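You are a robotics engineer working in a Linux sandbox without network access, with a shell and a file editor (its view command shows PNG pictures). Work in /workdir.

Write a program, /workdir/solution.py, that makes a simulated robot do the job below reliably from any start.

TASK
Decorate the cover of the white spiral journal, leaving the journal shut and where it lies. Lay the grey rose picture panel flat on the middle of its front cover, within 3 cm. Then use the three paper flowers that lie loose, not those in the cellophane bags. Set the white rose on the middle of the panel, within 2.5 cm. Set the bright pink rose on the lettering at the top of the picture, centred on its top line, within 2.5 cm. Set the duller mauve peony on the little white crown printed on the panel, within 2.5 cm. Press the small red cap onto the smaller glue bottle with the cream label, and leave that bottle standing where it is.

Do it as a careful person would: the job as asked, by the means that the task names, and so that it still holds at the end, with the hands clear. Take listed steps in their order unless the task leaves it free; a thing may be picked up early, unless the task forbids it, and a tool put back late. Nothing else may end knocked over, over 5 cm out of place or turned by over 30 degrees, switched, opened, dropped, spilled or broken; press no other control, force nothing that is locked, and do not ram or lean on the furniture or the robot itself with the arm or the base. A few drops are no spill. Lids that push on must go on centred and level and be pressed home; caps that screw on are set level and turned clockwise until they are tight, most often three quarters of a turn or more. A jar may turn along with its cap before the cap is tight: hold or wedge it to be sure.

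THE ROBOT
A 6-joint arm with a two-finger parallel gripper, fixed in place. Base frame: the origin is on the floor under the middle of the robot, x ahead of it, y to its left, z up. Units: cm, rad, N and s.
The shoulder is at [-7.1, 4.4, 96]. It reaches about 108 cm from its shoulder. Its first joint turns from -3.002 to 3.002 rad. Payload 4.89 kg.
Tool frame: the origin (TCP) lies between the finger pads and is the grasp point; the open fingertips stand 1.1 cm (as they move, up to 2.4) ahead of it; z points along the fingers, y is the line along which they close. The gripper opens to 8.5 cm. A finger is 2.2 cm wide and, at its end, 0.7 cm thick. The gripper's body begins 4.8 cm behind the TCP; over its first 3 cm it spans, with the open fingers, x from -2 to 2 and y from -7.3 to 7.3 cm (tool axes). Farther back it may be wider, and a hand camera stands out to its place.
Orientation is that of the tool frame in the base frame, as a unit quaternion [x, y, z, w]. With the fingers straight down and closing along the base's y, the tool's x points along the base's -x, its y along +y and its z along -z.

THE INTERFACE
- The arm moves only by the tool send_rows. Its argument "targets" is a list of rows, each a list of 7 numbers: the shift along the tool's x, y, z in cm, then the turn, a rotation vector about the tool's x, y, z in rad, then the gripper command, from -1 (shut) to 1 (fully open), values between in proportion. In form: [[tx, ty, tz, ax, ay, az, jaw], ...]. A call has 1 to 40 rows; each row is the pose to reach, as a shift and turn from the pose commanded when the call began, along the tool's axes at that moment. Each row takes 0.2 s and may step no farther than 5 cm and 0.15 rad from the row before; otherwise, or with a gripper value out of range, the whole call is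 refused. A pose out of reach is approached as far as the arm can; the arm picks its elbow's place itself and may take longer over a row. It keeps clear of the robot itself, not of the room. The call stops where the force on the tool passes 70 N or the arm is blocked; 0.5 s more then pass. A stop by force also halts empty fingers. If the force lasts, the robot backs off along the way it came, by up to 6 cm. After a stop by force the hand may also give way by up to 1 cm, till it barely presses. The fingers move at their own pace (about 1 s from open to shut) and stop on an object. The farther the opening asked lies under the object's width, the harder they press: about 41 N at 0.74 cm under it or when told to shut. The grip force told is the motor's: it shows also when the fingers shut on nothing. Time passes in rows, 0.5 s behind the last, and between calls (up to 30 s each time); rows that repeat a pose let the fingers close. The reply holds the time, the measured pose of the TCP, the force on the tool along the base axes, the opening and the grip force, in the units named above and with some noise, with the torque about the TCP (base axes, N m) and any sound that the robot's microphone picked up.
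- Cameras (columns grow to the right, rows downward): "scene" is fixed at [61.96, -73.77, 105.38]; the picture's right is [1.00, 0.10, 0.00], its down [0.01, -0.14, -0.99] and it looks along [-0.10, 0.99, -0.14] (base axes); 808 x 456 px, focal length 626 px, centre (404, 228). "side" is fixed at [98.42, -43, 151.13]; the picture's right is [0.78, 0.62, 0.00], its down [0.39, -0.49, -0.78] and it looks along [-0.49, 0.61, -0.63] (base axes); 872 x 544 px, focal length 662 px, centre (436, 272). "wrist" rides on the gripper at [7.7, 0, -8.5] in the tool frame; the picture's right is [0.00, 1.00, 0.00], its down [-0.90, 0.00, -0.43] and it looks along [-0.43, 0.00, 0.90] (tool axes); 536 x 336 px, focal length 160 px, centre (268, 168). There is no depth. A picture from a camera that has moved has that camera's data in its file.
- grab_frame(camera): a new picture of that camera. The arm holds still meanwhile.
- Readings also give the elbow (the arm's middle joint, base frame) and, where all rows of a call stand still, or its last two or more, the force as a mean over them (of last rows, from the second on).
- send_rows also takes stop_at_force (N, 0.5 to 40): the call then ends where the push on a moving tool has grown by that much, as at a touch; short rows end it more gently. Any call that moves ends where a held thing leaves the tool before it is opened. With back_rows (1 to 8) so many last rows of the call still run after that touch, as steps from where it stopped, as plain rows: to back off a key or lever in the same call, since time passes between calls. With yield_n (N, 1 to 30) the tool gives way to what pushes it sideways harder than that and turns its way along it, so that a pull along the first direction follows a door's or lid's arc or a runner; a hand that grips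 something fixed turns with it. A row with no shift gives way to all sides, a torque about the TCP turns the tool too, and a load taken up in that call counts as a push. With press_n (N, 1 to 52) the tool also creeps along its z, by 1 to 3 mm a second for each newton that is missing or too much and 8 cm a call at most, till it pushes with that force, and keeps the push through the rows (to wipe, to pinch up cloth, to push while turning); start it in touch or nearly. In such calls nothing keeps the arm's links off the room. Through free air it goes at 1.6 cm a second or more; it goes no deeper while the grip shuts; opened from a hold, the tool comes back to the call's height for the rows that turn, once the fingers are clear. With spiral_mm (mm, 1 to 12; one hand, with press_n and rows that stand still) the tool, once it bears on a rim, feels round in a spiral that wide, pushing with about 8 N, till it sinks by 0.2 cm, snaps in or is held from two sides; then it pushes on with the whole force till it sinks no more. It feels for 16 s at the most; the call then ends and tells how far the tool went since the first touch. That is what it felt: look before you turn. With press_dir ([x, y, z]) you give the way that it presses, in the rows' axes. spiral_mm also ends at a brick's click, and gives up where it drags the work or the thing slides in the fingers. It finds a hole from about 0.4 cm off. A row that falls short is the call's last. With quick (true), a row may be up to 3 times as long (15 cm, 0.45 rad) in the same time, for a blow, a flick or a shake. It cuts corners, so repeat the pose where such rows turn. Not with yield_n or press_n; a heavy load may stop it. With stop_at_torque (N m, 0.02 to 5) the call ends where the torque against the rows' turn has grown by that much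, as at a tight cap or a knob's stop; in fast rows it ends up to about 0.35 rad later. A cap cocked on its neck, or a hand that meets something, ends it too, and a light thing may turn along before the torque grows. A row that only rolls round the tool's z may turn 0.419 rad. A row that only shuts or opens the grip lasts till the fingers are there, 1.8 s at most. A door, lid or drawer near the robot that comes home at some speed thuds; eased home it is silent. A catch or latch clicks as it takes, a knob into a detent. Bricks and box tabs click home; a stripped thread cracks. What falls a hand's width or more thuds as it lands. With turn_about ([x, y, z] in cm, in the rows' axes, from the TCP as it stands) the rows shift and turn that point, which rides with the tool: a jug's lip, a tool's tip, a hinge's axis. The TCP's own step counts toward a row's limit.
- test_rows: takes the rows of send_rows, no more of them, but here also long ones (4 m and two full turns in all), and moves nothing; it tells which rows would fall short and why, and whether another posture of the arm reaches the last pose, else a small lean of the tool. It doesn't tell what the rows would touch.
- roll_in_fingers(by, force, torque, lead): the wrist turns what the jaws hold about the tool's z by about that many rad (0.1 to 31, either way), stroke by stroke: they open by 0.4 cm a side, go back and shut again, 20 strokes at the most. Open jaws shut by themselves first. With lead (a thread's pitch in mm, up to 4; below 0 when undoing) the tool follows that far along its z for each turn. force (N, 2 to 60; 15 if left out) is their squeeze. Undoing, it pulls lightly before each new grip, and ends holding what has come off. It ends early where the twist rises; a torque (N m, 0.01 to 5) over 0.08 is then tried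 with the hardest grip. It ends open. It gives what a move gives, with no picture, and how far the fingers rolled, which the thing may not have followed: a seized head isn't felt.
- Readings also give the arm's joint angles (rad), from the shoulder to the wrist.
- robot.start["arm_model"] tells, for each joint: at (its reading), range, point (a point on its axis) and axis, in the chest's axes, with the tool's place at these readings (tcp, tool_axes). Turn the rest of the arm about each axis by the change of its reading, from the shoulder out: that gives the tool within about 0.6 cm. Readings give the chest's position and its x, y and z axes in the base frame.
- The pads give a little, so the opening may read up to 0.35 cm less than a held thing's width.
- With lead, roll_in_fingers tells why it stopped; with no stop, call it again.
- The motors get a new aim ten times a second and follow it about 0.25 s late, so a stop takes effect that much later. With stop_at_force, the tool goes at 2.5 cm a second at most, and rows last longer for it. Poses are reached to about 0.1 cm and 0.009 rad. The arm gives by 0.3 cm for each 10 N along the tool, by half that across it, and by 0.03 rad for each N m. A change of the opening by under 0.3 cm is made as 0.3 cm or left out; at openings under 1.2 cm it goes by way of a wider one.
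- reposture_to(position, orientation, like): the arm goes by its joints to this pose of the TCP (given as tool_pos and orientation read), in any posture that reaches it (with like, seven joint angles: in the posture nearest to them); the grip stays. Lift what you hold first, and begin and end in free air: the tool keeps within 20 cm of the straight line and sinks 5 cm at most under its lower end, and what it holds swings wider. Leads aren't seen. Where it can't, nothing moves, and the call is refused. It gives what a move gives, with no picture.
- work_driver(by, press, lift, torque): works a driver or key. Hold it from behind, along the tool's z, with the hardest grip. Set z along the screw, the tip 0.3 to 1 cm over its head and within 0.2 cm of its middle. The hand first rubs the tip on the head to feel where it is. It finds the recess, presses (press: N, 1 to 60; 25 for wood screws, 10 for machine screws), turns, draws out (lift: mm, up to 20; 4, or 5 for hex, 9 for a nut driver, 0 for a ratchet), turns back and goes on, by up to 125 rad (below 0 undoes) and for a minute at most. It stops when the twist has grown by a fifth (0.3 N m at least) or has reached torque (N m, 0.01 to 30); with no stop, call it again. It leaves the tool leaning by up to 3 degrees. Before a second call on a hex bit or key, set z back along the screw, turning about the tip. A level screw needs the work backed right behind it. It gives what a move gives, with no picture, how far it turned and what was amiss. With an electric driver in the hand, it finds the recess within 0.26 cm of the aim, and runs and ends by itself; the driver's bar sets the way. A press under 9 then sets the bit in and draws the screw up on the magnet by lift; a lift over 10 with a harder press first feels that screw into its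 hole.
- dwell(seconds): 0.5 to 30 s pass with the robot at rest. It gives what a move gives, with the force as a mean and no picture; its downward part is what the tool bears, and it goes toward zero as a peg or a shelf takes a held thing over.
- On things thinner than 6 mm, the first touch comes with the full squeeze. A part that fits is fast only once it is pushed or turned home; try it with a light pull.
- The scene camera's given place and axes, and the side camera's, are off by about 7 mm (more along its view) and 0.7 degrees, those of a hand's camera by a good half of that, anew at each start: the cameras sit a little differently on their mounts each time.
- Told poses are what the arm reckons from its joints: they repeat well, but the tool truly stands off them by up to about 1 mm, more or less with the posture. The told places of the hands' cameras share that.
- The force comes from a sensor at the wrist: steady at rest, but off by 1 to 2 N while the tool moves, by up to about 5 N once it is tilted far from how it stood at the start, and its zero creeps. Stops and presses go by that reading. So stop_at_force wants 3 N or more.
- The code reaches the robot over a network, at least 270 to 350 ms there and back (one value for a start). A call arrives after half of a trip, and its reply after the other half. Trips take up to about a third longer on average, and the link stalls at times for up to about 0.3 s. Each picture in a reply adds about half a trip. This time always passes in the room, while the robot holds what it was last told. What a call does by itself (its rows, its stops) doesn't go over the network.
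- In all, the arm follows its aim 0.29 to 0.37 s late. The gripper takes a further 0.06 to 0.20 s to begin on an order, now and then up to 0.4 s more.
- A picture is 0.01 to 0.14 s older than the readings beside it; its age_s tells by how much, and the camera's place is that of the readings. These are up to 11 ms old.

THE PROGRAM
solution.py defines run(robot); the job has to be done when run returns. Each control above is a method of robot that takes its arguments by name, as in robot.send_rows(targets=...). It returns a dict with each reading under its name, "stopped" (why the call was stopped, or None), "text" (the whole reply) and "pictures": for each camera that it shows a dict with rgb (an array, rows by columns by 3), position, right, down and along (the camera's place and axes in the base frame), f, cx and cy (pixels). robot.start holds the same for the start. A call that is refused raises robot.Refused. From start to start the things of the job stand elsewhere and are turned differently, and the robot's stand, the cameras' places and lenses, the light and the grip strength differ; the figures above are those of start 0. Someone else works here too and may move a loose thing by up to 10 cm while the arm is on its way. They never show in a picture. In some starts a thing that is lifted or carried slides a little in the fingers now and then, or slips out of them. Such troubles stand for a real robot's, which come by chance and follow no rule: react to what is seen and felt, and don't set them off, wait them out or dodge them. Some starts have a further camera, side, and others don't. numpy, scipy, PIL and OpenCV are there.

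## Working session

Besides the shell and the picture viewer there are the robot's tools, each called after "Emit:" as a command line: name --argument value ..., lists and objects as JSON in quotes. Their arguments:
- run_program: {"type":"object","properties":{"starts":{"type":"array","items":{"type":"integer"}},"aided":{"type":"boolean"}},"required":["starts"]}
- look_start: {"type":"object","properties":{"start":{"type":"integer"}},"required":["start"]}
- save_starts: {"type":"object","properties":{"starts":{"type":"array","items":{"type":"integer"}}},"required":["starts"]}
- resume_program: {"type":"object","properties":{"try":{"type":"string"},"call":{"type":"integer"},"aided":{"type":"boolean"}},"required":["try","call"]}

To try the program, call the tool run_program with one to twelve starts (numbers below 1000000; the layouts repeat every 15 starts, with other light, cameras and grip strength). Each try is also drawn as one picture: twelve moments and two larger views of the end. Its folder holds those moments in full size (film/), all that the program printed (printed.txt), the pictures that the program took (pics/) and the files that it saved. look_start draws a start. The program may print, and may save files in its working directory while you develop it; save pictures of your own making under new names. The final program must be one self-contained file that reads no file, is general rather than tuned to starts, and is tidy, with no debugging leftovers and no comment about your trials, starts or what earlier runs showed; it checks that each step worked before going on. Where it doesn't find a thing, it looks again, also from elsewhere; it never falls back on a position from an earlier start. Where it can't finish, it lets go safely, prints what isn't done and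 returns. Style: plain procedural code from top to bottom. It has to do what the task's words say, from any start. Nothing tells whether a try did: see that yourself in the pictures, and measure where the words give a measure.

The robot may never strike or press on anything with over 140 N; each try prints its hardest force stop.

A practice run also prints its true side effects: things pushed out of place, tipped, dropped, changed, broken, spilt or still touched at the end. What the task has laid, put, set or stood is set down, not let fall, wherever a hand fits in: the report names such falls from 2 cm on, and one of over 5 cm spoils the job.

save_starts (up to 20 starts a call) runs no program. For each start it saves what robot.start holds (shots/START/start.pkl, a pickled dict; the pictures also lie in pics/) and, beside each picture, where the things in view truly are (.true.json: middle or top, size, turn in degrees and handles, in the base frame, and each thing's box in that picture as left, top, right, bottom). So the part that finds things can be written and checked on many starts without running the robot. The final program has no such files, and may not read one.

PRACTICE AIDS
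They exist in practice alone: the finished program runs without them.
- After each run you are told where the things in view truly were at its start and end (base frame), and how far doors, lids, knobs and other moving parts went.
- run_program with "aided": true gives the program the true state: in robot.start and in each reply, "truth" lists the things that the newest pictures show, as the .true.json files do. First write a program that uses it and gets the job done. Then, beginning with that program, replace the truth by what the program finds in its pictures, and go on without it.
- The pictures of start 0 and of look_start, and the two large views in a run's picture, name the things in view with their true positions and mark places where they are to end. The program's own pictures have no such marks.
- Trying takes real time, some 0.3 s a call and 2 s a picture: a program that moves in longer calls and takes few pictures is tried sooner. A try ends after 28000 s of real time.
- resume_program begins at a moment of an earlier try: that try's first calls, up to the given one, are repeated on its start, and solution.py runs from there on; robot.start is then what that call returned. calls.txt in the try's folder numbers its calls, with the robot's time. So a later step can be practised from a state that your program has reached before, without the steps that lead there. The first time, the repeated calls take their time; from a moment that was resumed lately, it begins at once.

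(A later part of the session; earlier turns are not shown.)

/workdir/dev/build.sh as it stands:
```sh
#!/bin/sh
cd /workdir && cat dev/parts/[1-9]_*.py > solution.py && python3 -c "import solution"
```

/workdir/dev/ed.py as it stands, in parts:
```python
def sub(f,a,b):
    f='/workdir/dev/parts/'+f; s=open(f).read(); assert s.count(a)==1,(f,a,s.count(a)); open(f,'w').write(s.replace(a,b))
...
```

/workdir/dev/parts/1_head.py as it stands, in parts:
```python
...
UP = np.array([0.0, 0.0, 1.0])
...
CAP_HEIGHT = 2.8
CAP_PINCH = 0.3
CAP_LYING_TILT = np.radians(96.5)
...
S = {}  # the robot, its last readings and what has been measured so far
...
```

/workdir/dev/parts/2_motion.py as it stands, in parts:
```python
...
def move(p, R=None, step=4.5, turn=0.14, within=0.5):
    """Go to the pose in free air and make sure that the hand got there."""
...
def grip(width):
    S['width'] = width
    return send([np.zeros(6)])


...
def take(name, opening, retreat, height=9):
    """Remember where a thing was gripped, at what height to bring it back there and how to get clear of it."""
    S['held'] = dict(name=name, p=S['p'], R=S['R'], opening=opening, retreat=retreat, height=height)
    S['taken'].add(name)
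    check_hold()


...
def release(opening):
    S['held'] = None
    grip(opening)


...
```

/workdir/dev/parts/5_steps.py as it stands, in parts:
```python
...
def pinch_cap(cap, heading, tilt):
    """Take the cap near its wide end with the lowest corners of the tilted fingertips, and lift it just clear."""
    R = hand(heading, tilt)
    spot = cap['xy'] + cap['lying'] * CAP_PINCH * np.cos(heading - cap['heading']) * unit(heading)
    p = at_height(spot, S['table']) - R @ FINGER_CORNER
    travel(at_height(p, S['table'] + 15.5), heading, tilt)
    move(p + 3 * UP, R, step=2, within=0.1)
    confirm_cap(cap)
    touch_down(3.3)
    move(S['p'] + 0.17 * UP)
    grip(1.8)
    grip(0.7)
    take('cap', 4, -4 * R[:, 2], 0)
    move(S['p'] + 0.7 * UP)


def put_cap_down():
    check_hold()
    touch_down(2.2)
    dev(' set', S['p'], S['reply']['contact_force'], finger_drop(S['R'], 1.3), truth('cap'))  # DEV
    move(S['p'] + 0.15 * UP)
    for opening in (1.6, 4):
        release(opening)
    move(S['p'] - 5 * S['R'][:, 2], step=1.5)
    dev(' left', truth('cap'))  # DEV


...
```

```bash
cd /workdir; cat dev/parts/3_camera.py dev/parts/4_find.py dev/parts/9_dev.py
```

```text
# ---------------------------------------------------------------- camera

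def look():
    """A new wrist picture, with the camera's place as the robot tells it and a mask of the fingers."""
    picture = S['robot'].grab_frame(camera='wrist')['pictures']['wrist']
    rgb = np.ascontiguousarray(picture['rgb'], np.uint8)
    axes = Rotation.from_matrix(np.transpose([picture[k] for k in ('right', 'down', 'along')])).as_matrix()
    rows, columns = np.indices(rgb.shape[:2])
    down, aside = (rows - picture['cy']) / picture['f'], abs(columns - picture['cx']) / picture['f']
    gap = S['width'] / 25 - 0.06
    free = (down < 0.07) | ((aside < gap) & (down < 0.55)) | (aside > gap + 0.12 + 1.5 * down)
    return mounted(dict(rgb=rgb, free=np.uint8(free), f=picture['f'], centre=np.array([picture['cx'], picture['cy']]),
                        told_eye=np.array(picture['position'], float), told_axes=axes))


def mounted(view):
    """Correct the camera's place by the measured error of its mount."""
    view['eye'] = view['told_eye'] + view['told_axes'] @ S['mount'][:3]
    view['axes'] = view['told_axes'] @ Rotation.from_rotvec(S['mount'][3:]).as_matrix()
    return view


def between_fingers(view):
    """The view with its lower part let in, for things that the dark fingers can't be taken for."""
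    return dict(view, free=np.ones_like(view['free']))


def sample(view, points, image=None):
    """The picture's values at an array of points in space, and which of them are in sight."""
    d = (points - view['eye']) @ view['axes']
    uv = view['centre'] - 0.5 + view['f'] * d[..., :2] / np.maximum(d[..., 2:], 1e-3)
    uv = np.float32(np.clip(uv, -9999, 9999))
    return (cv2.remap(view['rgb'] if image is None else image, uv, None, cv2.INTER_LINEAR),
            cv2.remap(view['free'], uv, None, cv2.INTER_NEAREST) > 0)


def plane(middle, half, z, res, yaw=0.0):
    """A level grid of points; sampled, it gives the picture as seen from straight above."""
    gx, gy = (np.arange(-round(h / res), round(h / res) + 1) * res for h in np.broadcast_to(half, 2))
    xy = np.asarray(middle)[:2] + turned(np.stack(np.meshgrid(gx, gy, indexing='ij'), -1), yaw)
    return np.dstack([xy, np.full(xy.shape[:2], z)])


def blurred(image, sigma):
    return cv2.GaussianBlur(np.float32(image), (0, 0), sigma)


def paleness(rgb):
    """High on white, grey and pink things; low on wood, orange card and the black mat."""
    red, blue = np.float32(rgb[..., 0]), np.float32(rgb[..., 2])
    return np.maximum(blue - 0.6 * np.maximum(red - 1.3 * blue, 0), 0)


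def rough_table_height(views):
    """The height at which the views, laid on a level plane, agree best."""
    def agreement(z):
        shots = [sample(v, plane([60, 25], 35, z, 0.5)) for v in views]
        pairs = [(a[sa & sb], b[sa & sb]) for i, (a, sa) in enumerate(shots) for b, sb in shots[:i]]
        return np.corrcoef(*(np.concatenate(side).ravel() for side in zip(*pairs)))[0, 1]
    return max(np.arange(55.0, 90.0), key=agreement)


def table_features(view):
    """Spots on the table top: their places, rays in the camera's axes and descriptors."""
    grid = plane(view['eye'], 33, S['table'], 0.12)
    image, seen = sample(view, grid)
    grey = np.uint8(np.sqrt(image.mean(2) * 255))[::-1, ::-1]
    mask = cv2.erode(np.uint8(seen), np.ones((13, 13)))[::-1, ::-1]
    sift = cv2.SIFT_create(2500, contrastThreshold=0.015, enable_precise_upscale=True)
    spots, descriptors = sift.detectAndCompute(np.ascontiguousarray(grey), np.ascontiguousarray(mask))
    points = grid[-1, -1] - 0.12 * np.array([(s.pt[1], s.pt[0], 0) for s in spots])
    return points, (points - view['eye']) @ view['axes'], descriptors


def pair_features(views):
    """Spots seen in two views, as rows of both view numbers and both rays."""
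    features = [table_features(v) for v in views]
    pairs = []
    for i, (points_i, rays_i, looks_i) in enumerate(features):
        for j, (points_j, rays_j, looks_j) in enumerate(features[:i]):
            near = np.uint8(np.linalg.norm(points_i[:, None] - points_j, axis=2) < 4)
            for best in cv2.BFMatcher().knnMatch(looks_i, looks_j, k=2, mask=near):
                if len(best) == 2 and best[0].distance < min(220, 0.7 * best[1].distance):
                    pairs.append((i, j, *rays_i[best[0].queryIdx], *rays_j[best[0].trainIdx]))
    if len(pairs) < 40:
        raise Trouble('the table shows too little to calibrate the camera')
    return np.array(pairs)


def calibrate(felt_height=None):
    """Find the mount error and table height for which paired rays meet on the table."""
    eyes, axes = (np.array([v[key] for v in S['survey']]) for key in ('told_eye', 'told_axes'))
    pairs = S['pairs']

    def hits(x, which, rays):
        eye = eyes[which] + axes[which] @ x[:3]
        rays = np.einsum('nij,nj->ni', axes[which], Rotation.from_rotvec(x[3:6]).apply(rays))
        return eye[:, :2] + rays[:, :2] * ((x[6] - eye[:, 2]) / rays[:, 2])[:, None]

    def gaps(x):
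        x = x if felt_height is None else np.append(x[:6], felt_height + 0.05)
        return (hits(x, pairs[:, 0].astype(int), pairs[:, 2:5]) - hits(x, pairs[:, 1].astype(int), pairs[:, 5:])).ravel()

    x = np.append(S['mount'], S['table'])
    for scale in (0.5, 0.15, 0.07):
        x = optimize.least_squares(gaps, x, loss='cauchy', f_scale=scale, x_scale=[1, 1, 1, .02, .02, .02, 1]).x
    S['mount'], S['table'] = x[:6], x[6] - 0.05 if felt_height is None else felt_height
    dev('cal', len(pairs), np.round(x[:3], 2), np.round(np.degrees(x[3:6]), 2), round(S['table'], 2), round(np.median(abs(gaps(x))), 3))  # DEV
    for view in S['survey']:
        mounted(view)


# ---------------------------------------------------------------- finding flat things

def panel_drawing(x, y):
    """The panel's colours at x cm up and y cm left of its middle."""
    def box(x0, x1, y0, y1):
        return (x >= x0) & (x <= x1) & (y >= y0) & (y <= y1)

    def discs(*circles):
        return np.any([np.hypot(x - cx, y - cy) < r for cx, cy, r in circles], 0)

    colours = np.full(x.shape + (3,), 90, np.float32)
    colours[x > -6.1] = 205
    colours[box(-5.5, 6.2, -4.8, 4.75)] = 90
    colours[box(-5.3, 6.05, -4.6, 4.55)] = 205
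    colours[box(-4.9, 5.6, -4.15, 4.15)] = (185, 155, 155)
    colours[box(-4.3, 5.0, -3.5, 3.5)] = (104, 102, 116)
    colours[box(3.1, 4.9, -2.8, 2.7)] = (145, 142, 152)
    colours[box(-3.4, -2.8, -3.1, -1.8)] = 180
    colours[discs((1.4, -2.3, 0.75), (-1.3, -1.0, 0.65), (0.4, 2.6, 0.6), (1.9, 1.9, 0.5))] = (130, 145, 100)
    colours[discs((0.5, 0.15, 1.85), (-0.8, -2.4, 0.95), (2.1, -0.8, 0.45), (-0.4, 2.25, 0.4))] = (225, 182, 175)
    return colours


def cover_drawing(x, y):
    return np.float32((abs(x) < 10) & (abs(y) < 7.5))[..., None]


def correlation(image, seen, template, share):
    """Normalised correlation, over places where at least this share of the template is in sight."""
    def slide(a, b):
        return cv2.matchTemplate(np.float32(a), np.float32(b), cv2.TM_CCORR)
    ones = np.ones(template.shape[:2])
    image = (image - image[seen].mean(0)) * seen[..., None]
    template = template - template.mean((0, 1))
    n = np.maximum(slide(seen, ones), 1)
    ii, tt, it = slide((image ** 2).sum(2), ones), slide(seen, (template ** 2).sum(2)), slide(image, template)
    for k in range(image.shape[2]):
        i, t = slide(image[..., k], ones), slide(seen, template[..., k])
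        ii, tt, it = ii - i * i / n, tt - t * t / n, it - i * t / n
    return (n > share * ones.size) * it / np.sqrt(np.maximum(ii, 25 * n) * np.maximum(tt, 1e-3 * n))


def match_drawing(view, image, drawing, half, z, middle, reach, yaws, share):
    """Score, middle and yaw of the best fit of a drawing that lies at height z."""
    def template(res):
        fine = plane([0, 0], np.round(np.divide(half, res)) * res, 0, res / 4)
        return np.atleast_3d(blurred(drawing(fine[..., 0], fine[..., 1]), 1.0 / res))[::4, ::4]

    def shot(grid, res):
        values, seen = sample(view, grid, image)
        return np.atleast_3d(blurred(values, 0.2 / res)), seen

    coarse, fine, best = template(0.35), template(0.15), (0.0, middle[0], middle[1], 0.0)
    for yaw in yaws:
        grid = plane(middle, np.add(half, reach), z, 0.35, yaw)
        values, seen = shot(grid, 0.35)
        if seen.any():
            score = correlation(values, seen, coarse, share)
            i, j = np.unravel_index(score.argmax(), score.shape)
            best = max(best, (score[i, j], *grid[i + coarse.shape[0] // 2, j + coarse.shape[1] // 2, :2], yaw))
    if best[0] < 0.3:
        return 0.0, np.array(best[1:3]), best[3]

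    def misfit(q):
        values, seen = shot(plane(q, half, z, 0.15, q[2] / 6), 0.15)
        return -correlation(values, seen, fine, share - 0.03)[0, 0] if seen.any() else 0.0

    start = np.array([best[1], best[2], 6 * best[3]])
    fit = optimize.minimize(misfit, start, method='Nelder-Mead', options=dict(
        initial_simplex=start + 0.3 * np.eye(4, 3), xatol=0.02, fatol=1e-3))
    return -fit.fun, fit.x[:2], wrapped(fit.x[2] / 6)


def find_panel(views, z, near=None, reach=28, share=0.9, yaws=np.radians(np.arange(-180, 180, 10)), least=0.62):
    """The panel's middle and the direction of its top, or None."""
    fits = [match_drawing(v, v['rgb'], panel_drawing, (6.4, 5.0), z, v['eye'] if near is None else near, reach,
                          yaws, share) for v in views]
    score, xy, yaw = max(fits, key=lambda fit: fit[0])
    dev(' panel %.2f' % score, xy.round(2), round(np.degrees(yaw), 1))  # DEV
    return dict(xy=xy, yaw=yaw, z=z) if score > least else None


def find_cover(views):
    """The middle of the white cover and the direction of its long side, or None."""
    z = S['table'] + COVER_HEIGHT
    fits = [match_drawing(v, np.clip(paleness(v['rgb']), 50, 140), cover_drawing, (12.6, 10.1), z, v['eye'], 28,
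                          np.radians(np.arange(-90, 90, 7.5)), 0.99) for v in views]
    score, xy, yaw = max(fits, key=lambda fit: fit[0])
    dev(' cover', [round(float(f[0]), 2) for f in fits], xy.round(2), round(np.degrees(yaw), 1))  # DEV
    return dict(xy=xy, yaw=wrapped(2 * yaw) / 2, z=z) if score > 0.67 else None


def find_table_edge(views, near):
    """The x of the table's front edge: a long step in colour at the same place in several views."""
    grid = plane([near[0] - 22, near[1] - 12], (22, 28), S['table'], 0.1)
    steps = []
    for view in views:
        image, seen = sample(view, grid)
        image = blurred(np.log(image[..., 2] + 15.0), 1.2)
        seen = cv2.erode(np.uint8(seen), np.ones((9, 9))) & (grid[..., 0] < view['eye'][0] + 1)
        both = (seen[4:] & seen[:-4]) > 0
        step = np.where(both, abs(image[4:] - image[:-4]), np.nan)
        steps.append([np.nanpercentile(row, 40) if ok.mean() > 0.6 else np.nan for row, ok in zip(step, both)])
    steps = -np.sort(-np.nan_to_num(steps), axis=0)
    dev(' edge %.2f %.2f' % (grid[2:-2, 0, 0][steps[1].argmax()], steps[1].max()), np.sort(steps[1])[[-8, -12]].round(2))  # DEV
    return grid[2:-2, 0, 0][steps[1].argmax()] if steps[1].max() > 0.1 else None


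# ---------------------------------------------------------------- finding flowers

def fit_circle(points):
    x = np.linalg.lstsq(np.c_[2 * points, np.ones(len(points))], (points ** 2).sum(1), rcond=None)[0]
    return x[:2], np.sqrt(max(x[2] + x[:2] @ x[:2], 0))


def head_outline(view, centre):
    """The circle that fits the rim of the pale patch at this place, or None."""
    res, rays, radii = 0.1, unit(np.arange(32) * np.pi / 16).T, np.arange(0.6, 2.5, 0.05)
    grid = plane(centre, 4, S['table'] + 0.9, res)
    image, seen = sample(view, grid)
    pale = blurred(paleness(image), 2.2)

    def on_rings(values, rings=(0.3, 0.6, 0.9)):
        xy = centre + rays[:, None] * np.asarray(rings)[:, None] - grid[0, 0, :2]
        return ndimage.map_coordinates(np.float32(values), np.moveaxis(xy / res, -1, 0), order=1, mode='nearest')

    for tolerance in (0.45, 0.3, 0.3, 0.25):
        inner, outer = np.median(on_rings(pale)), np.percentile(on_rings(pale, [2.3]), 35)
        outside = on_rings(pale, radii) < (inner + outer) / 2
        rim = radii[np.argmax(outside & np.roll(outside, -6, 1), 1)]
        good = outside[:, -10:].any(1) & (rim > 0.9) & (rim < 2.2)
        points = centre + rays * rim[:, None]
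        for _ in range(2):
            if good.sum() < 9:
                return None
            centre, radius = fit_circle(points[good])
            good = abs(np.linalg.norm(points - centre, axis=1) - radius) < tolerance
    if not 1.0 < radius < 2.05 or inner < 1.3 * outer + 8:
        return None
    red, green, blue = (on_rings(image[..., k]).mean() + 1 for k in range(3))
    ground = cv2.erode(blurred(paleness(image), 1), np.ones((5, 5)))
    return dict(xy=centre, radius=radius, roundness=good.mean() * on_rings(seen, [2.0]).min(),
                tint=(red + blue) / (2 * green), pale=blue > max(70, 0.95 * green),
                veil=np.median(on_rings(ground, [radius + 0.6])) / blue)


def flower_heads(view, reach=26):
    """Pale discs of a flower's size with bare ground round them; bagged flowers have a pale veil instead."""
    grid = plane(view['eye'], reach, S['table'] + 0.9, 0.2)
    image, seen = sample(view, grid)
    pale = np.log(paleness(image) + 30)
    blobs = blurred(pale, 3) - blurred(pale, 8)
    peaks = (blobs == cv2.dilate(blobs, np.ones((5, 5)))) & (blobs > 0.08) & seen
    heads = []
    for head in filter(None, (head_outline(view, seed) for seed in grid[peaks][:, :2])):
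        misfits = {name: ((head['tint'] - f['tint']) / 0.035) ** 2 + ((head['radius'] - f['radius']) / 0.1) ** 2
                   for name, f in FLOWERS.items()}
        clear = head['radius'] > 1.25 and head['roundness'] > 0.6 and head['pale'] and head['veil'] < 0.52
        if clear and min(misfits.values()) < 16:
            heads.append(dict(head, name=min(misfits, key=misfits.get), quality=head['roundness'] - head['veil']))
    return heads


def head_near(view, name, xy):
    """Whether a close view still shows this flower at its place; the bare mat has no tint."""
    head = head_outline(between_fingers(view), xy)
    dev('   head', head and ((head['xy'] - xy).round(2), *(round(float(head[k]), 2) for k in ('radius', 'roundness', 'tint'))))  # DEV
    return (head is not None and head['roundness'] > 0.3 and distance(head['xy'], xy) < 1.1
            and head['tint'] > 0.6 * FLOWERS[name]['tint'] + 0.385)


def on_cover(xy, margin=0.0):
    cover = S['cover']
    return bool(np.all(abs(turned(xy - cover['xy'], -cover['yaw'])) < np.add((10, 7.5), margin)))


def lies_loose(xy):
    """Whether a flower seen here is on the table, and not the cover's print or the bottle from above."""
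    return xy[0] > S['edge'] and not on_cover(xy) and (S['bottle'] is None or distance(xy, S['bottle']) > 6)


def find_flower(views, name):
    """Where most views show this flower lying loose on the table, or None."""
    sightings = [[h for h in flower_heads(v) if h['name'] == name and lies_loose(h['xy'])] for v in views]
    groups = []
    for head in sum(sightings, []):
        near = [[h for h in heads if distance(h['xy'], head['xy']) < 1] for heads in sightings]
        groups.append([heads[0] for heads in near if heads])
    best = max(groups, key=lambda group: sum(h['quality'] for h in group), default=[])
    dev(' ', name, [(h['xy'].round(1).tolist(), round(float(h['quality']), 2)) for h in best], 'of', len(groups))  # DEV
    return np.median([h['xy'] for h in best], 0) if len(best) > 1 else None


def find_change(before, after, expected):
    """The middle of a flower-sized spot that differs between two like views of the cover, or None."""
    def shade_and_hue(image):
        red, green, blue = np.moveaxis(blurred(np.minimum(image, brightest - np.maximum(gain, 0)), 2.5), 2, 0)
        return np.dstack([(red + green + blue) / 0.6, (red - green) / 0.07, (blue - green) / 0.09])

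    grid = plane(S['cover']['xy'], (9.7, 7.2), S['cover']['z'] + 0.8, 0.1, S['cover']['yaw'])
    (old, seen), (new, _) = sample(before, grid), sample(after, grid)
    old, new, brightest = np.log(np.float32(old) + 20), np.log(np.float32(new) + 20), np.log(272)
    gain = np.median((new - old)[seen & (np.maximum(old, new).max(2) < brightest - 0.08)], 0)
    old, new, slack = shade_and_hue(old), shade_and_hue(new - gain), np.ones((3, 3))
    change = np.maximum(new - cv2.dilate(old, slack), 0) + np.maximum(cv2.erode(old, slack) - new, 0)
    change = np.clip(np.linalg.norm(change, axis=2) - 0.15, 0, 0.6) / 0.6 * seen
    change = ndimage.gaussian_filter(change, 11, mode='constant')
    spots = grid[(change == cv2.dilate(change, np.ones((25, 25)))) & (change > 0.25)][:, :2]
    dev(' change %.2f' % change.max(), spots.round(1).tolist(), 'far %.2f' % np.where(np.linalg.norm(grid[..., :2] - expected, axis=2) > 4, change, 0).max())  # DEV
    return min(spots, key=lambda spot: distance(spot, expected), default=None)


# ---------------------------------------------------------------- finding the cap and the bottle

def red_spots(view, z):
    """Rays to the small red spots in a view; their size is judged as if they stood at height z."""
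    red, green, blue = np.moveaxis(blurred(view['rgb'], 0.7), 2, 0)
    redness = (red - 2 * green + blue) / (red + green + blue + 30)
    labels, _ = ndimage.label(redness > 0.17)
    spots = []
    for k, box in enumerate(ndimage.find_objects(labels), 1):
        v, u = np.add(np.nonzero(labels[box] == k), [[box[0].start], [box[1].start]])
        rays = np.c_[(np.c_[u, v] + 0.5 - view['centre']) / view['f'], np.ones(len(u))] @ view['axes'].T
        if len(u) < 5 or redness[v, u].max() < 0.28 or not view['free'][v, u].all() or rays[:, 2].max() > -0.2:
            continue
        points = rays * ((z - view['eye'][2]) / rays[:, 2])[:, None]
        middle = np.average(points, 0, redness[v, u] - 0.15)
        sight = middle / np.linalg.norm(middle)
        spread = np.cov((points - np.outer(points @ sight, sight)).T)
        width, length = 4 * np.sqrt(abs(np.linalg.eigvalsh(spread)[1:]))
        if 0.7 < width < 1.9 and length < 4.4:
            spots.append(dict(eye=view['eye'], sight=sight, p=view['eye'] + middle, length=length,
                              wide_end=wide_end(points[:, :2])))
    return spots


def wide_end(points):
    """A vector along a tapered patch of points toward its wide end; the clearer the taper, the longer it is."""
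    points = points - points.mean(0)
    along, across = np.linalg.svd(points, full_matrices=False)[2]
    return along * np.mean((points @ along) * (points @ across) ** 2)


def crossing(eyes, sights):
    """The point nearest to some lines, and by how much they miss it."""
    across = [np.eye(len(s)) - np.outer(s, s) for s in sights]
    p = np.linalg.lstsq(np.vstack(across), np.concatenate([a @ e for a, e in zip(across, eyes)]), rcond=None)[0]
    return p, max(np.linalg.norm(a @ (p - e)) for a, e in zip(across, eyes))


def find_cap(views, z):
    """The small red thing within reach that most views show near height z, or None.

    From steeply above it looks long only if it lies on its side; its heading then points to its open end.
    """
    spots = [s for v in views for s in red_spots(v, z) if s['p'][0] > S['edge'] and distance(s['p'], ARM_AXIS) < 90]
    groups = [[t for t in spots if distance(s['p'], t['p']) < 1.5] for s in spots]
    dev('  cap', [(s['p'][:2].round(1).tolist(), round(float(s['length']), 1), (s['wide_end'] * 100).round(1).tolist()) for s in spots][:8])  # DEV
    for group in sorted(groups, key=lambda group: sum(s['sight'][2] for s in group)):
        length, taper = (np.mean([s[key] for s in group], 0) for key in ('length', 'wide_end'))
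        if len(group) > 1 and (length < 3 or np.linalg.norm(taper) > 0.012):
            p = crossing([s['eye'] for s in group], [s['sight'] for s in group])[0]
            return dict(xy=p[:2], z=p[2], lying=length > 2.55, heading=direction([0, 0], taper))
    return None


def bottle_likeness(view, grid):
    """How well a pale outline of the small bottle's width and height stands on each point of the grid."""
    pale = blurred(np.sqrt(paleness(view['rgb']) / 255 + 0.05), 0.8)
    away = (grid - view['eye']) * [1, 1, 0]
    away /= np.linalg.norm(away, axis=2, keepdims=True) + 1e-6
    left = np.cross(UP, away)
    seen = np.ones(grid.shape[:2], bool)

    def at(height, behind=0.0, beside=0.0):
        values, in_sight = sample(view, grid + height * UP + behind * away + beside * left, pale)
        seen[~in_sight] = False
        return values

    steps = [at(h, 0, 1.1 * side) - at(h, 0, 2.4 * side) for h in (3, 4.5, 6) for side in (-1, 1)]
    steps += [at(8.5) - at(8.5, 1.2, 2.1), at(8.5) - at(8.5, 1.2, -2.1), at(8.5) - at(NOZZLE_HEIGHT, 2.4),
              at(1.5) - at(0, -2.6)]
    return (np.mean(steps, 0) + np.min(steps, 0)) / 2 * seen, seen


def find_bottle(views, middle=(60, 15), reach=(45, 60), res=0.4, least=0.12):
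    """Where the small bottle stands, to within a centimetre, or None."""
    grid = plane(middle, reach, S['table'], res)
    likeness, seen = np.sum([bottle_likeness(v, grid) for v in views], 0)
    score = likeness / (seen + 0.7) * (grid[..., 0] > S['edge'])
    i, j = np.unravel_index(score.argmax(), score.shape)
    dev('  bottle %.2f' % score[i, j], grid[i, j, :2].round(1), seen[i, j], 'next %.2f' % np.where(np.linalg.norm(grid - grid[i, j], axis=2) > 4, score, 0).max())  # DEV
    return grid[i, j, :2] if score[i, j] > least else None


def bottle_bearing(view, near):
    """The direction from the camera in which the bottle's outline is its own mirror image."""
    edges = np.sqrt(ndimage.gaussian_gradient_magnitude(np.sqrt(paleness(view['rgb']) + 10), 0.8))
    span = distance(view['eye'], near)

    def symmetry(angle):
        middle = view['eye'][:2] + (span - 0.8) * unit(angle)
        strip = sample(view, plane(middle, (3.0, 2.2), S['table'] + 8.5, 0.08, angle), edges)[0]
        return np.corrcoef(strip.ravel(), strip[:, ::-1].ravel())[0, 1]

    angles = direction(view['eye'], near) + np.arange(-1.0, 1.0, 0.02) / span
    return max(angles, key=symmetry)




def dev(*a):  # DEV
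    with open('dev.txt', 'a') as f: print('%5.0f' % S['reply']['t'], *a, file=f)  # DEV


def truth(name):  # DEV
    if 'truth' not in S['robot'].start: return ''  # DEV
    key = {'panel': 'rose picture', 'white rose': 'full-blown white', 'pink rose': 'full-blown pink', 'mauve peony': 'paper peony', 'cap': 'red nozzle', 'bottle': 'paper glue', 'card': 'card sheet'}[name]  # DEV
    for t in S['robot'].grab_frame(camera='wrist')['truth']:  # DEV
        if t['name'].startswith(key): return 'TRUE %s yaw %s tilt %s foot %s' % (t['centre'], t.get('yaw'), t.get('tilt'), t.get('foot_top_z', [0])[0])  # DEV
```

```bash
cd /workdir/dev; cat exp.sh exp_base.py exp_cap.py exp_cap2.py capstat.sh show.sh ed.py
```

```text
#!/bin/sh
# build solution.py with the run() from stdin appended
cd /workdir && cat dev/parts/[1-9]_*.py > solution.py && cat dev/exp_base.py - >> solution.py


def init(robot):
    S.clear()
    S.update(robot=robot, width=FULL_OPEN, level=False, held=None, mount=np.zeros(6), height_felt=False,
             last_seen={}, missed=[], taken=set(), placed=[])
    note(robot.start)


def true(key):
    for t in S['robot'].grab_frame(camera='wrist')['truth']:
        if t['name'].startswith(key): return t


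def true_panel():
    t = true('rose picture')
    return dict(xy=np.array(t['centre'][:2]), yaw=wrapped(np.radians(t['yaw'] + 90)), z=t['centre'][2])



def cap_setup(robot):
    init(robot); grip(FULL_OPEN)
    S['survey'] = survey(); S['table'] = 75.0; S['pairs'] = pair_features(S['survey']); calibrate(75.0)
    S['edge'] = find_table_edge(S['survey'], (50, 50)); S['bottle'] = find_bottle(S['survey'])

def run(robot):
    cap_setup(robot)
    rng = np.random.default_rng(int(abs(robot.start['tool_pos'][0] * 100)))
    bottle = np.array(true('paper glue')['centre'][:2]) if false_truth() else measure_bottle(S['bottle'])
    ok = attempt(pick_cap, bottle)
    for trial in range(TRIALS):
        if not ok: break
        while True:
            xy = bottle + rng.uniform(9, 20) * unit(rng.uniform(-np.pi, np.pi))
            h = outward(xy) + rng.uniform(-2.3, 2.3)
            if S['edge'] + 8 < xy[0] < S['edge'] + 30 and distance(xy, ARM_AXIS) > 33 and distance(xy + 16 * unit(h), ARM_AXIS) > 30 \
                    and min(distance(xy + k * unit(h), bottle) for k in range(-10, 16)) > 8.5: break
        try:
            rise(94, step=2); check_hold()
            fly(at_height(xy, 94), h, step=2); check_hold()
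            move(at_height(xy, 79), hand(h), step=2); check_hold()
            move(at_height(xy, 78.4), hand(h, -0.75))
            release(4); move(S['p'] - 6 * S['R'][:, 2]); S['last_seen']['cap'] = xy
        except Trouble as t:
            dev('setup trouble', t)
        dev('== trial', trial, 'bottle', bottle.round(1), truth('cap'))
        ok = attempt(pick_cap, bottle)
        dev('== result', ok)
    if ok: print(attempt(cap_bottle))
def false_truth(): return False
TRIALS = 5
def run(robot):
    cap_setup(robot)
    rng = np.random.default_rng(int(abs(robot.start['tool_pos'][0] * 100)))
    bottle = measure_bottle(S['bottle'])
    ok = attempt(pick_cap, bottle)
    for trial in range(3):
        if not ok: break
        for _ in range(10000):
            if trial < 2:
                a = rng.uniform(-np.pi, np.pi); xy = bottle + rng.uniform(3.0, 6) * unit(a); h = a + np.pi
                good = abs(wrapped(h - outward(xy))) < 2.4 and distance(xy - 12 * unit(h), ARM_AXIS) > 27 and xy[0] > S['edge'] + 4
            else:
                xy = np.array([S['edge'] + rng.uniform(4, 8), rng.uniform(-15, 15)]); h = outward(xy) + rng.choice([-2.3, 2.3])
                good = distance(xy, bottle) > 12 and distance(xy - 10 * unit(h), bottle) > 9 and distance(xy, ARM_AXIS) > 24
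            if good: break
        else: continue
        try:
            # lay the cap down in the open, pinch it and bring it to the awkward place
            free = np.array([S['edge'] + 21, bottle[1] + np.copysign(20, xy[1] - bottle[1])])
            hf = outward(free) + rng.uniform(-1.6, 1.6)
            rise(94, step=2); check_hold()
            fly(at_height(free, 94), hf, step=2); check_hold()
            move(at_height(free, 79), hand(hf), step=2); check_hold()
            move(at_height(free, 78.4), hand(hf, -0.75))
            release(4); move(S['p'] - 6 * S['R'][:, 2]); S['last_seen']['cap'] = free
            cap = cap_from_above(bottle)
            hs = [k for k in cap['heading'] + np.arange(4) * np.pi / 2 if abs(wrapped(k - outward(free))) < 2.2 and distance(free - 12 * unit(k), ARM_AXIS) > 28 and distance(free - 12 * unit(k), bottle) > 12]
            pinch_cap(cap, hs[rng.integers(len(hs))], 0.49)
            z = S['p'][2]; rise(94, step=2) if False else None
            move(at_height(S['p'], 92), step=2); fly(at_height(xy, 92), h, 0.49, step=2); move(at_height(xy, z), step=2)
            put_cap_down(); S['last_seen']['cap'] = xy
        except Trouble as t:
            dev('== setup trouble', t)
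        dev('== trial', trial, 'bottle', bottle.round(1), truth('cap'))
        ok = attempt(pick_cap, bottle)
        dev('== result', ok, truth('bottle'))
    attempt(withdraw)
#!/bin/sh
# per run: the outcome of each shift (s) and swing (W)
for R in $(ls /workdir/runs | tail -$1); do echo -n "$R: "; python3 - /workdir/runs/$R/dev.txt <<'P'
import sys,re
o=[];kind=''
for l in open(sys.argv[1]):
    if ' set ' in l:
        m=re.search(r'\] (2\.\d+) TRUE.*tilt (\d+) foot ([\d.]+)',l); kind='W(%s,%.1f)'%(m.group(2),float(m.group(3))-75) if float(m.group(1))<2.5 else 's'
    elif ' left TRUE' in l: o.append(kind+('+' if re.search(r'tilt [0-9] ',l) else '-' if kind!='s' else ''))
    elif 'TROUBLE' in l or 'setup trouble' in l: o.append('['+l.split(None,1)[1].strip()[:46]+']')
    elif '== result' in l: o.append('=>'+l.split()[3][0]+' |')
print(' '.join(o)[:900])
P
done
#!/bin/sh
cat /workdir/runs/$1/dev.txt | sed 's/np.float64//g; s/array//g; s/\([0-9]\.[0-9][0-9]\)[0-9]*/\1/g' | grep -v -E "${2:-cap \[|spots|bottle 0| cal | edge }" | cut -c1-190
def sub(f,a,b):
    f='/workdir/dev/parts/'+f; s=open(f).read(); assert s.count(a)==1,(f,a,s.count(a)); open(f,'w').write(s.replace(a,b))
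def between(f,start,end,new):
    f='/workdir/dev/parts/'+f; s=open(f).read(); assert s.count(start)==1,(start,s.count(start)); a=s.index(start); b=s.index(end,a+1) if end else len(s); open(f,'w').write(s[:a]+new+s[b:])
```

```bash
cd /workdir/dev; python3 - <<'E'
from ed import *
sub('1_head.py','CAP_PINCH = 0.3','CAP_PINCH = 1.05')
sub('5_steps.py','''    grip(0.7)
    take('cap', 4, -4 * R[:, 2], 0)''','''    grip(0.9)
    take('cap', 4, 4 * UP, 0)''')
sub('5_steps.py','''    for opening in (1.6, 4):
        release(opening)
    move(S['p'] - 5 * S['R'][:, 2], step=1.5)''','''    for opening in (S['reply']['gripper_width'] + 0.5, 4):
        release(opening)
    move(S['p'] + 4 * UP, step=1.5)''')
E
sh exp.sh < exp_cap.py; cd ..; python3 -c "import solution"
```

```text
(no output)
```

Emit:
run_program --starts '[1001,1003,1005,1009]' --aided true

```text
start 1001: the program ran to its end; ended at 1398 s after 890 calls; force stops 0; side effects: none; picture: runs/059_start1001/film.png
truly, at the start (base frame, cm): rose picture panel middle [37.3, 57.2, 75.1], turned -90.0 degrees; front of the white journal top [91.0, 26.2, 77.0], turned -90.0 degrees; full-blown white paper rose middle [77.9, 42.5, 76.0], turned -90.0 degrees; full-blown pink paper rose middle [78.7, 45.8, 76.0], turned -90.0 degrees; back of the picture panel, along its top edge top [42.7, 57.2, 75.0], turned 90.0 degrees; paper peony middle [61.3, 42.4, 76.0], turned -90.0 degrees; lower right corner of the picture panel top [33.7, 54.4, 75.1], turned -90.0 degrees; paper glue bottle middle [40.3, 7.2, 80.6], turned 61.0 degrees; white card offcut middle [52.5, 63.0, 75.0], its own corners [[52.2, 68.0, 75.0], [51.5, 58.1, 75.0], [52.9, 58.0, 75.0], [53.6, 67.9, 75.0]], 100%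 lying open; black card offcut middle [56.5, 62.0, 75.0], its own corners [[54.5, 67.1, 75.0], [56.8, 56.5, 75.0], [58.5, 56.9, 75.0], [56.3, 67.5, 75.0]], 100% lying open; card sheet middle [65.9, 26.1, 75.2], its own corners [[51.7, 36.8, 75.2], [52.2, 14.8, 75.2], [80.2, 15.4, 75.2], [79.6, 37.4, 75.2]], 100% lying open; large cream paper rose middle [76.0, 49.5, 76.1], turned -33.0 degrees
truly, at the end (base frame, cm): rose picture panel middle [37.3, 57.2, 75.1], turned -90.0 degrees; front of the white journal top [91.0, 26.2, 77.0], turned -90.0 degrees; full-blown white paper rose middle [77.9, 42.5, 76.0], turned -90.0 degrees; full-blown pink paper rose middle [78.7, 45.8, 76.0], turned -90.0 degrees; back of the picture panel, along its top edge top [42.7, 57.2, 75.0], turned 90.0 degrees; paper peony middle [61.3, 42.4, 76.0], turned -90.0 degrees; lower right corner of the picture panel top [33.7, 54.4, 75.1], turned -90.0 degrees; paper glue bottle middle [40.2, 7.2, 80.6], turned 61.0 degrees; red nozzle cap middle [40.2, 7.2, 85.7], turned 161.0 degrees; ivory paper rosebud middle [65.6, 2.4, 75.7], turned -12.0 degrees; small pale pink paper rose middle [66.6, -0.1, 75.9], turned 89.0 degrees; small pale pink paper rose middle [67.8, 2.8, 75.9], turned -120.0 degrees; small pale pink paper rose middle [69.6, 3.8, 76.4], turned 119.0 degrees; pale pink paper rosebud middle [68.9, 0.8, 75.8], turned 155.0 degrees; small pale pink paper rose middle [70.0, -1.2, 75.9], turned 96.0 degrees; small ivory paper rose middle [71.3, 4.6, 75.8], turned 30.0 degrees
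truly, parts that move: white journal cover turns from 0 (shut) to 180 (open) degrees: -0 at the start, -0 to -0 on the way, -0 at the end; first chipboard page of the white journal turns from 0 (shut) to 180 (open) degrees: -0 at the start, -0 to -0 on the way, -0 at the end; second chipboard page of the white journal turns from 0 (shut) to 180 (open) degrees: -0 at the start, -0 to -0 on the way, -0 at the end; third chipboard page of the white journal turns from 0 (shut) to 180 (open) degrees: -0 at the start, -0 to -0 on the way, -0 at the end; fourth chipboard page of the white journal turns from 0 (shut) to 180 (open) degrees: -0 at the start, -0 to -0 on the way, -0 at the end; fifth chipboard page of the white journal turns from 0 (shut) to 180 (open) degrees: -0 at the start, -0 to -0 on the way, -0 at the end; sixth chipboard page of the white journal turns from 0 (shut) to 180 (open) degrees: -0 at the start, -0 to -0 on the way, -0 at the end
True

start 1003: the program ran to its end; ended at 877 s after 586 calls; force stops 0; side effects: none; picture: runs/059_start1003/film.png
truly, at the start (base frame, cm): rose picture panel middle [37.3, 51.5, 75.1], turned -90.0 degrees; front of the white journal top [91.0, 21.2, 77.0], turned -90.0 degrees; full-blown white paper rose middle [79.8, 35.4, 76.0], turned 67.0 degrees; full-blown pink paper rose middle [78.7, 40.8, 76.0], turned -90.0 degrees; back of the picture panel, along its top edge top [42.7, 51.5, 75.0], turned 90.0 degrees; paper peony middle [59.9, 37.0, 76.0], turned -90.0 degrees; lower right corner of the picture panel top [33.7, 48.7, 75.1], turned -90.0 degrees; paper glue bottle middle [44.9, 9.2, 80.6], turned 44.0 degrees
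truly, at the end (base frame, cm): rose picture panel middle [37.3, 51.5, 75.1], turned -90.0 degrees; front of the white journal top [91.0, 21.2, 77.0], turned -90.0 degrees; full-blown white paper rose middle [79.8, 35.4, 76.0], turned 67.0 degrees; full-blown pink paper rose middle [78.7, 40.8, 76.0], turned -90.0 degrees; back of the picture panel, along its top edge top [42.7, 51.5, 75.0], turned 90.0 degrees; paper peony middle [59.9, 37.0, 76.0], turned -90.0 degrees; lower right corner of the picture panel top [33.7, 48.7, 75.1], turned -90.0 degrees; paper glue bottle middle [45.0, 9.1, 80.6], turned 45.0 degrees; red nozzle cap middle [45.0, 9.1, 85.7], turned 43.0 degrees; ivory paper rosebud middle [65.6, -2.6, 75.7], turned -12.0 degrees; card sheet middle [65.9, 21.1, 75.2], its own corners [[51.7, 31.8, 75.2], [52.2, 9.8, 75.2], [80.2, 10.4, 75.2], [79.6, 32.4, 75.2]], 100% lying open; small pale pink paper rose middle [67.8, -2.2, 75.9], turned -120.0 degrees; small pale pink paper rose middle [66.6, -5.1, 75.9], turned 89.0 degrees; small pale pink paper rose middle [69.6, -1.2, 76.4], turned 119.0 degrees; gold stud middle [60.1, -12.9, 75.4], turned -90.0 degrees; pale pink paper rosebud middle [68.9, -4.2, 75.8], turned 155.0 degrees
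truly, parts that move: white journal cover turns from 0 (shut) to 180 (open) degrees: -0 at the start, -0 to -0 on the way, -0 at the end; first chipboard page of the white journal turns from 0 (shut) to 180 (open) degrees: -0 at the start, -0 to -0 on the way, -0 at the end; second chipboard page of the white journal turns from 0 (shut) to 180 (open) degrees: -0 at the start, -0 to -0 on the way, -0 at the end; third chipboard page of the white journal turns from 0 (shut) to 180 (open) degrees: -0 at the start, -0 to -0 on the way, -0 at the end; fourth chipboard page of the white journal turns from 0 (shut) to 180 (open) degrees: -0 at the start, -0 to -0 on the way, -0 at the end; fifth chipboard page of the white journal turns from 0 (shut) to 180 (open) degrees: -0 at the start, -0 to -0 on the way, -0 at the end; sixth chipboard page of the white journal turns from 0 (shut) to 180 (open) degrees: -0 at the start, -0 to -0 on the way, -0 at the end; seventh chipboard page of the white journal turns from 0 (shut) to 180 (open) degrees: -0 at the start, -0 to -0 on the way, -0 at the end
True

start 1005: the program ran to its end; ended at 1250 s after 855 calls; force stops 0; side effects: none; picture: runs/059_start1005/film.png
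truly, at the start (base frame, cm): rose picture panel middle [37.4, 58.8, 75.1], turned -90.0 degrees; front of the white journal top [91.0, 26.2, 77.0], turned -90.0 degrees; full-blown white paper rose middle [77.9, 42.5, 76.0], turned -90.0 degrees; full-blown pink paper rose middle [78.7, 45.8, 76.0], turned -90.0 degrees; back of the picture panel, along its top edge top [42.8, 58.8, 75.0], turned 90.0 degrees; paper peony middle [58.5, 41.4, 76.0], turned -90.0 degrees; lower right corner of the picture panel top [33.8, 56.0, 75.1], turned -90.0 degrees; paper glue bottle middle [34.7, 12.8, 80.6], turned 157.0 degrees; card sheet middle [65.9, 26.1, 75.2], its own corners [[51.6, 36.8, 75.2], [52.2, 14.8, 75.2], [80.2, 15.5, 75.2], [79.6, 37.5, 75.2]], 100% lying open; red nozzle cap middle [44.0, 0.0, 76.4], turned -90.0 degrees; ivory paper rosebud middle [65.6, 2.4, 75.7], turned -12.0 degrees; craft mat middle [74.2, 20.9, 75.1], turned -90.0 degrees; small pale pink paper rose middle [67.8, 2.8, 75.9], turned -120.0 degrees; small pale pink paper rose middle [69.6, 3.8, 76.4], turned 119.0 degrees; lace border strip middle [75.2, 18.0, 75.3], its own corners [[77.9, 23.4, 75.3], [69.4, 16.7, 75.3], [72.5, 12.7, 75.3], [81.0, 19.4, 75.3]], 100% lying open; small pale pink paper rose middle [66.6, -0.1, 75.9], turned 89.0 degrees
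truly, at the end (base frame, cm): rose picture panel middle [37.4, 58.8, 75.1], turned -90.0 degrees; front of the white journal top [91.0, 26.2, 77.0], turned -90.0 degrees; full-blown white paper rose middle [77.9, 42.5, 76.0], turned -90.0 degrees; full-blown pink paper rose middle [78.7, 45.8, 76.0], turned -90.0 degrees; back of the picture panel, along its top edge top [42.8, 58.8, 75.0], turned 90.0 degrees; paper peony middle [58.5, 41.4, 76.0], turned -90.0 degrees; lower right corner of the picture panel top [33.8, 56.0, 75.1], turned -90.0 degrees; paper glue bottle middle [34.8, 12.7, 80.6], turned 157.0 degrees; red nozzle cap middle [34.8, 12.7, 85.7], turned 114.0 degrees; ivory paper rosebud middle [65.6, 2.4, 75.7], turned -12.0 degrees; card sheet middle [65.9, 26.1, 75.2], its own corners [[51.6, 36.8, 75.2], [52.2, 14.8, 75.2], [80.2, 15.5, 75.2], [79.6, 37.5, 75.2]], 100% lying open; small pale pink paper rose middle [66.6, -0.1, 75.9], turned 89.0 degrees; small pale pink paper rose middle [67.8, 2.8, 75.9], turned -120.0 degrees; small pale pink paper rose middle [69.6, 3.8, 76.4], turned 119.0 degrees; pale pink paper rosebud middle [68.9, 0.8, 75.8], turned 155.0 degrees; small ivory paper rose middle [71.3, 4.6, 75.8], turned 30.0 degrees
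truly, parts that move: white journal cover turns from 0 (shut) to 180 (open) degrees: -0 at the start, -0 to -0 on the way, -0 at the end; first chipboard page of the white journal turns from 0 (shut) to 180 (open) degrees: -0 at the start, -0 to -0 on the way, -0 at the end; second chipboard page of the white journal turns from 0 (shut) to 180 (open) degrees: -0 at the start, -0 to -0 on the way, -0 at the end; third chipboard page of the white journal turns from 0 (shut) to 180 (open) degrees: -0 at the start, -0 to -0 on the way, -0 at the end; fourth chipboard page of the white journal turns from 0 (shut) to 180 (open) degrees: -0 at the start, -0 to -0 on the way, -0 at the end; fifth chipboard page of the white journal turns from 0 (shut) to 180 (open) degrees: -0 at the start, -0 to -0 on the way, -0 at the end; sixth chipboard page of the white journal turns from 0 (shut) to 180 (open) degrees: -0 at the start, -0 to -0 on the way, -0 at the end
Trouble: the cap would not stand up
True

start 1009: the program ran to its end; ended at 999 s after 689 calls; force stops 0; side effects: none; picture: runs/059_start1009/film.png
truly, at the start (base frame, cm): rose picture panel middle [44.6, 53.1, 75.1], turned -90.0 degrees; front of the white journal top [96.0, 21.2, 77.0], turned -90.0 degrees; full-blown white paper rose middle [82.9, 37.5, 76.0], turned -90.0 degrees; full-blown pink paper rose middle [83.7, 40.8, 76.0], turned -90.0 degrees; back of the picture panel, along its top edge top [50.0, 53.1, 75.0], turned 90.0 degrees; paper peony middle [72.9, 37.6, 76.0], turned -90.0 degrees; lower right corner of the picture panel top [41.0, 50.3, 75.1], turned -90.0 degrees; paper glue bottle middle [52.8, 13.9, 80.6], turned 124.0 degrees; card sheet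 middle [70.9, 21.1, 75.2], its own corners [[56.7, 31.8, 75.2], [57.2, 9.8, 75.2], [85.2, 10.4, 75.2], [84.6, 32.4, 75.2]], 100% lying open; red nozzle cap middle [49.0, -5.0, 76.4], turned -90.0 degrees; craft mat middle [79.2, 15.9, 75.1], turned -90.0 degrees; ivory paper rosebud middle [70.6, -2.6, 75.7], turned -12.0 degrees; lace border strip middle [80.2, 13.0, 75.3], its own corners [[82.9, 18.4, 75.3], [74.4, 11.7, 75.3], [77.5, 7.7, 75.3], [86.0, 14.4, 75.3]], 100% lying open; small pale pink paper rose middle [72.8, -2.2, 75.9], turned -120.0 degrees
truly, at the end (base frame, cm): rose picture panel middle [44.6, 53.1, 75.1], turned -90.0 degrees; front of the white journal top [96.0, 21.2, 77.0], turned -90.0 degrees; full-blown white paper rose middle [82.9, 37.5, 76.0], turned -90.0 degrees; full-blown pink paper rose middle [83.7, 40.8, 76.0], turned -90.0 degrees; back of the picture panel, along its top edge top [50.0, 53.1, 75.0], turned 90.0 degrees; paper peony middle [72.9, 37.6, 76.0], turned -90.0 degrees; lower right corner of the picture panel top [41.0, 50.3, 75.1], turned -90.0 degrees; paper glue bottle middle [52.8, 13.9, 80.6], turned 124.0 degrees; red nozzle cap middle [52.8, 13.9, 85.7], turned 85.0 degrees; card sheet middle [70.9, 21.1, 75.2], its own corners [[56.7, 31.8, 75.2], [57.2, 9.8, 75.2], [85.2, 10.4, 75.2], [84.6, 32.4, 75.2]], 100% lying open; ivory paper rosebud middle [70.6, -2.6, 75.7], turned -12.0 degrees; small pale pink paper rose middle [72.8, -2.2, 75.9], turned -120.0 degrees; small pale pink paper rose middle [74.6, -1.2, 76.4], turned 119.0 degrees; small pale pink paper rose middle [71.6, -5.1, 75.9], turned 89.0 degrees; craft mat middle [79.2, 15.9, 75.1], turned -90.0 degrees; small ivory paper rose middle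 [76.3, -0.4, 75.8], turned 30.0 degrees
truly, parts that move: white journal cover turns from 0 (shut) to 180 (open) degrees: -0 at the start, -0 to -0 on the way, -0 at the end; first chipboard page of the white journal turns from 0 (shut) to 180 (open) degrees: -0 at the start, -0 to -0 on the way, -0 at the end; second chipboard page of the white journal turns from 0 (shut) to 180 (open) degrees: -0 at the start, -0 to -0 on the way, -0 at the end; third chipboard page of the white journal turns from 0 (shut) to 180 (open) degrees: -0 at the start, -0 to -0 on the way, -0 at the end; fourth chipboard page of the white journal turns from 0 (shut) to 180 (open) degrees: -0 at the start, -0 to -0 on the way, -0 at the end; fifth chipboard page of the white journal turns from 0 (shut) to 180 (open) degrees: -0 at the start, -0 to -0 on the way, -0 at the end
Trouble: the cap would not stand up
True
```

```bash
cd /workdir/dev; ls ../runs | tail -5; sh capstat.sh 4
```

```text
058_start3
059_start1001
059_start1003
059_start1005
059_start1009
059_start1001: s W(1,1.6)- W(2,1.5)- W(3,1.5)- W(1,1.6)+ =>T | s W(1,1.5)- W(1,1.6)+ =>T | s W(1,1.4)- s W(1,1.6)+ =>T | s W(1,1.5)- W(2,1.6)+ =>T | s W(0,1.5)+ =>T |
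059_start1003: s W(2,1.5)- W(1,1.6)+ =>T | [setup trouble the cap is not in the fingers] =>T | s W(9,1.6)+ =>T | s W(0,1.6)+ =>T | [setup trouble the cap is not in the fingers] s W(2,1.6)+ =>T |
059_start1005: s W(1,1.6)+ =>T | s W(0,1.6)- W(0,1.6)- W(0,1.6)- W(0,1.6)- W(2,1.6)+ [TROUBLE the cap would not stand up] =>T | s W(0,1.6)- W(0,1.6)- W(2,1.7)+ =>T | s W(1,1.6)+ =>T | s W(1,1.5)+ =>T |
059_start1009: [setup trouble the cap is not in the fingers] s W(2,1.5)- W(4,1.4)- s W(1,1.4)- s [TROUBLE the cap would not stand up] W(4,1.7)- W(3,1.5)+ =>T | s W(2,1.4)+ =>T | =>T | [setup trouble the cap is not in the fingers] =>T | [setup trouble the cap is not in the fingers] s W(2,1.4)+ =>T |
```

```bash
cd /workdir/dev; cat > final.sh <<'E'
#!/bin/sh
# solution.py without the development lines
cd /workdir && cat dev/parts/[1-5]_*.py | grep -v '# DEV$' > solution.py && python3 -c "import solution"
E
sh final.sh; cd ..; awk 'length>120{print FILENAME": "FNR": "length}' solution.py; python3 -m pyflakes solution.py 2>&1 | head; grep -n "dev(\|truth" solution.py; wc -l solution.py
python3 - <<'E'
import re,ast
s=open('/workdir/solution.py').read()
t=ast.parse(s)
names=[n.name for n in t.body if isinstance(n,ast.FunctionDef)]+[x.id for n in t.body if isinstance(n,ast.Assign) for x in n.targets]
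print([n for n in names if len(re.findall(r'\b'+n+r'\b',s))<2])
E
cp -r dev/parts dev/parts_bak_059; sh dev/build.sh
```

```text
solution.py: 354: 121
solution.py: 1006: 121
python3.13: No module named pyflakes
1218 solution.py
['run']
```

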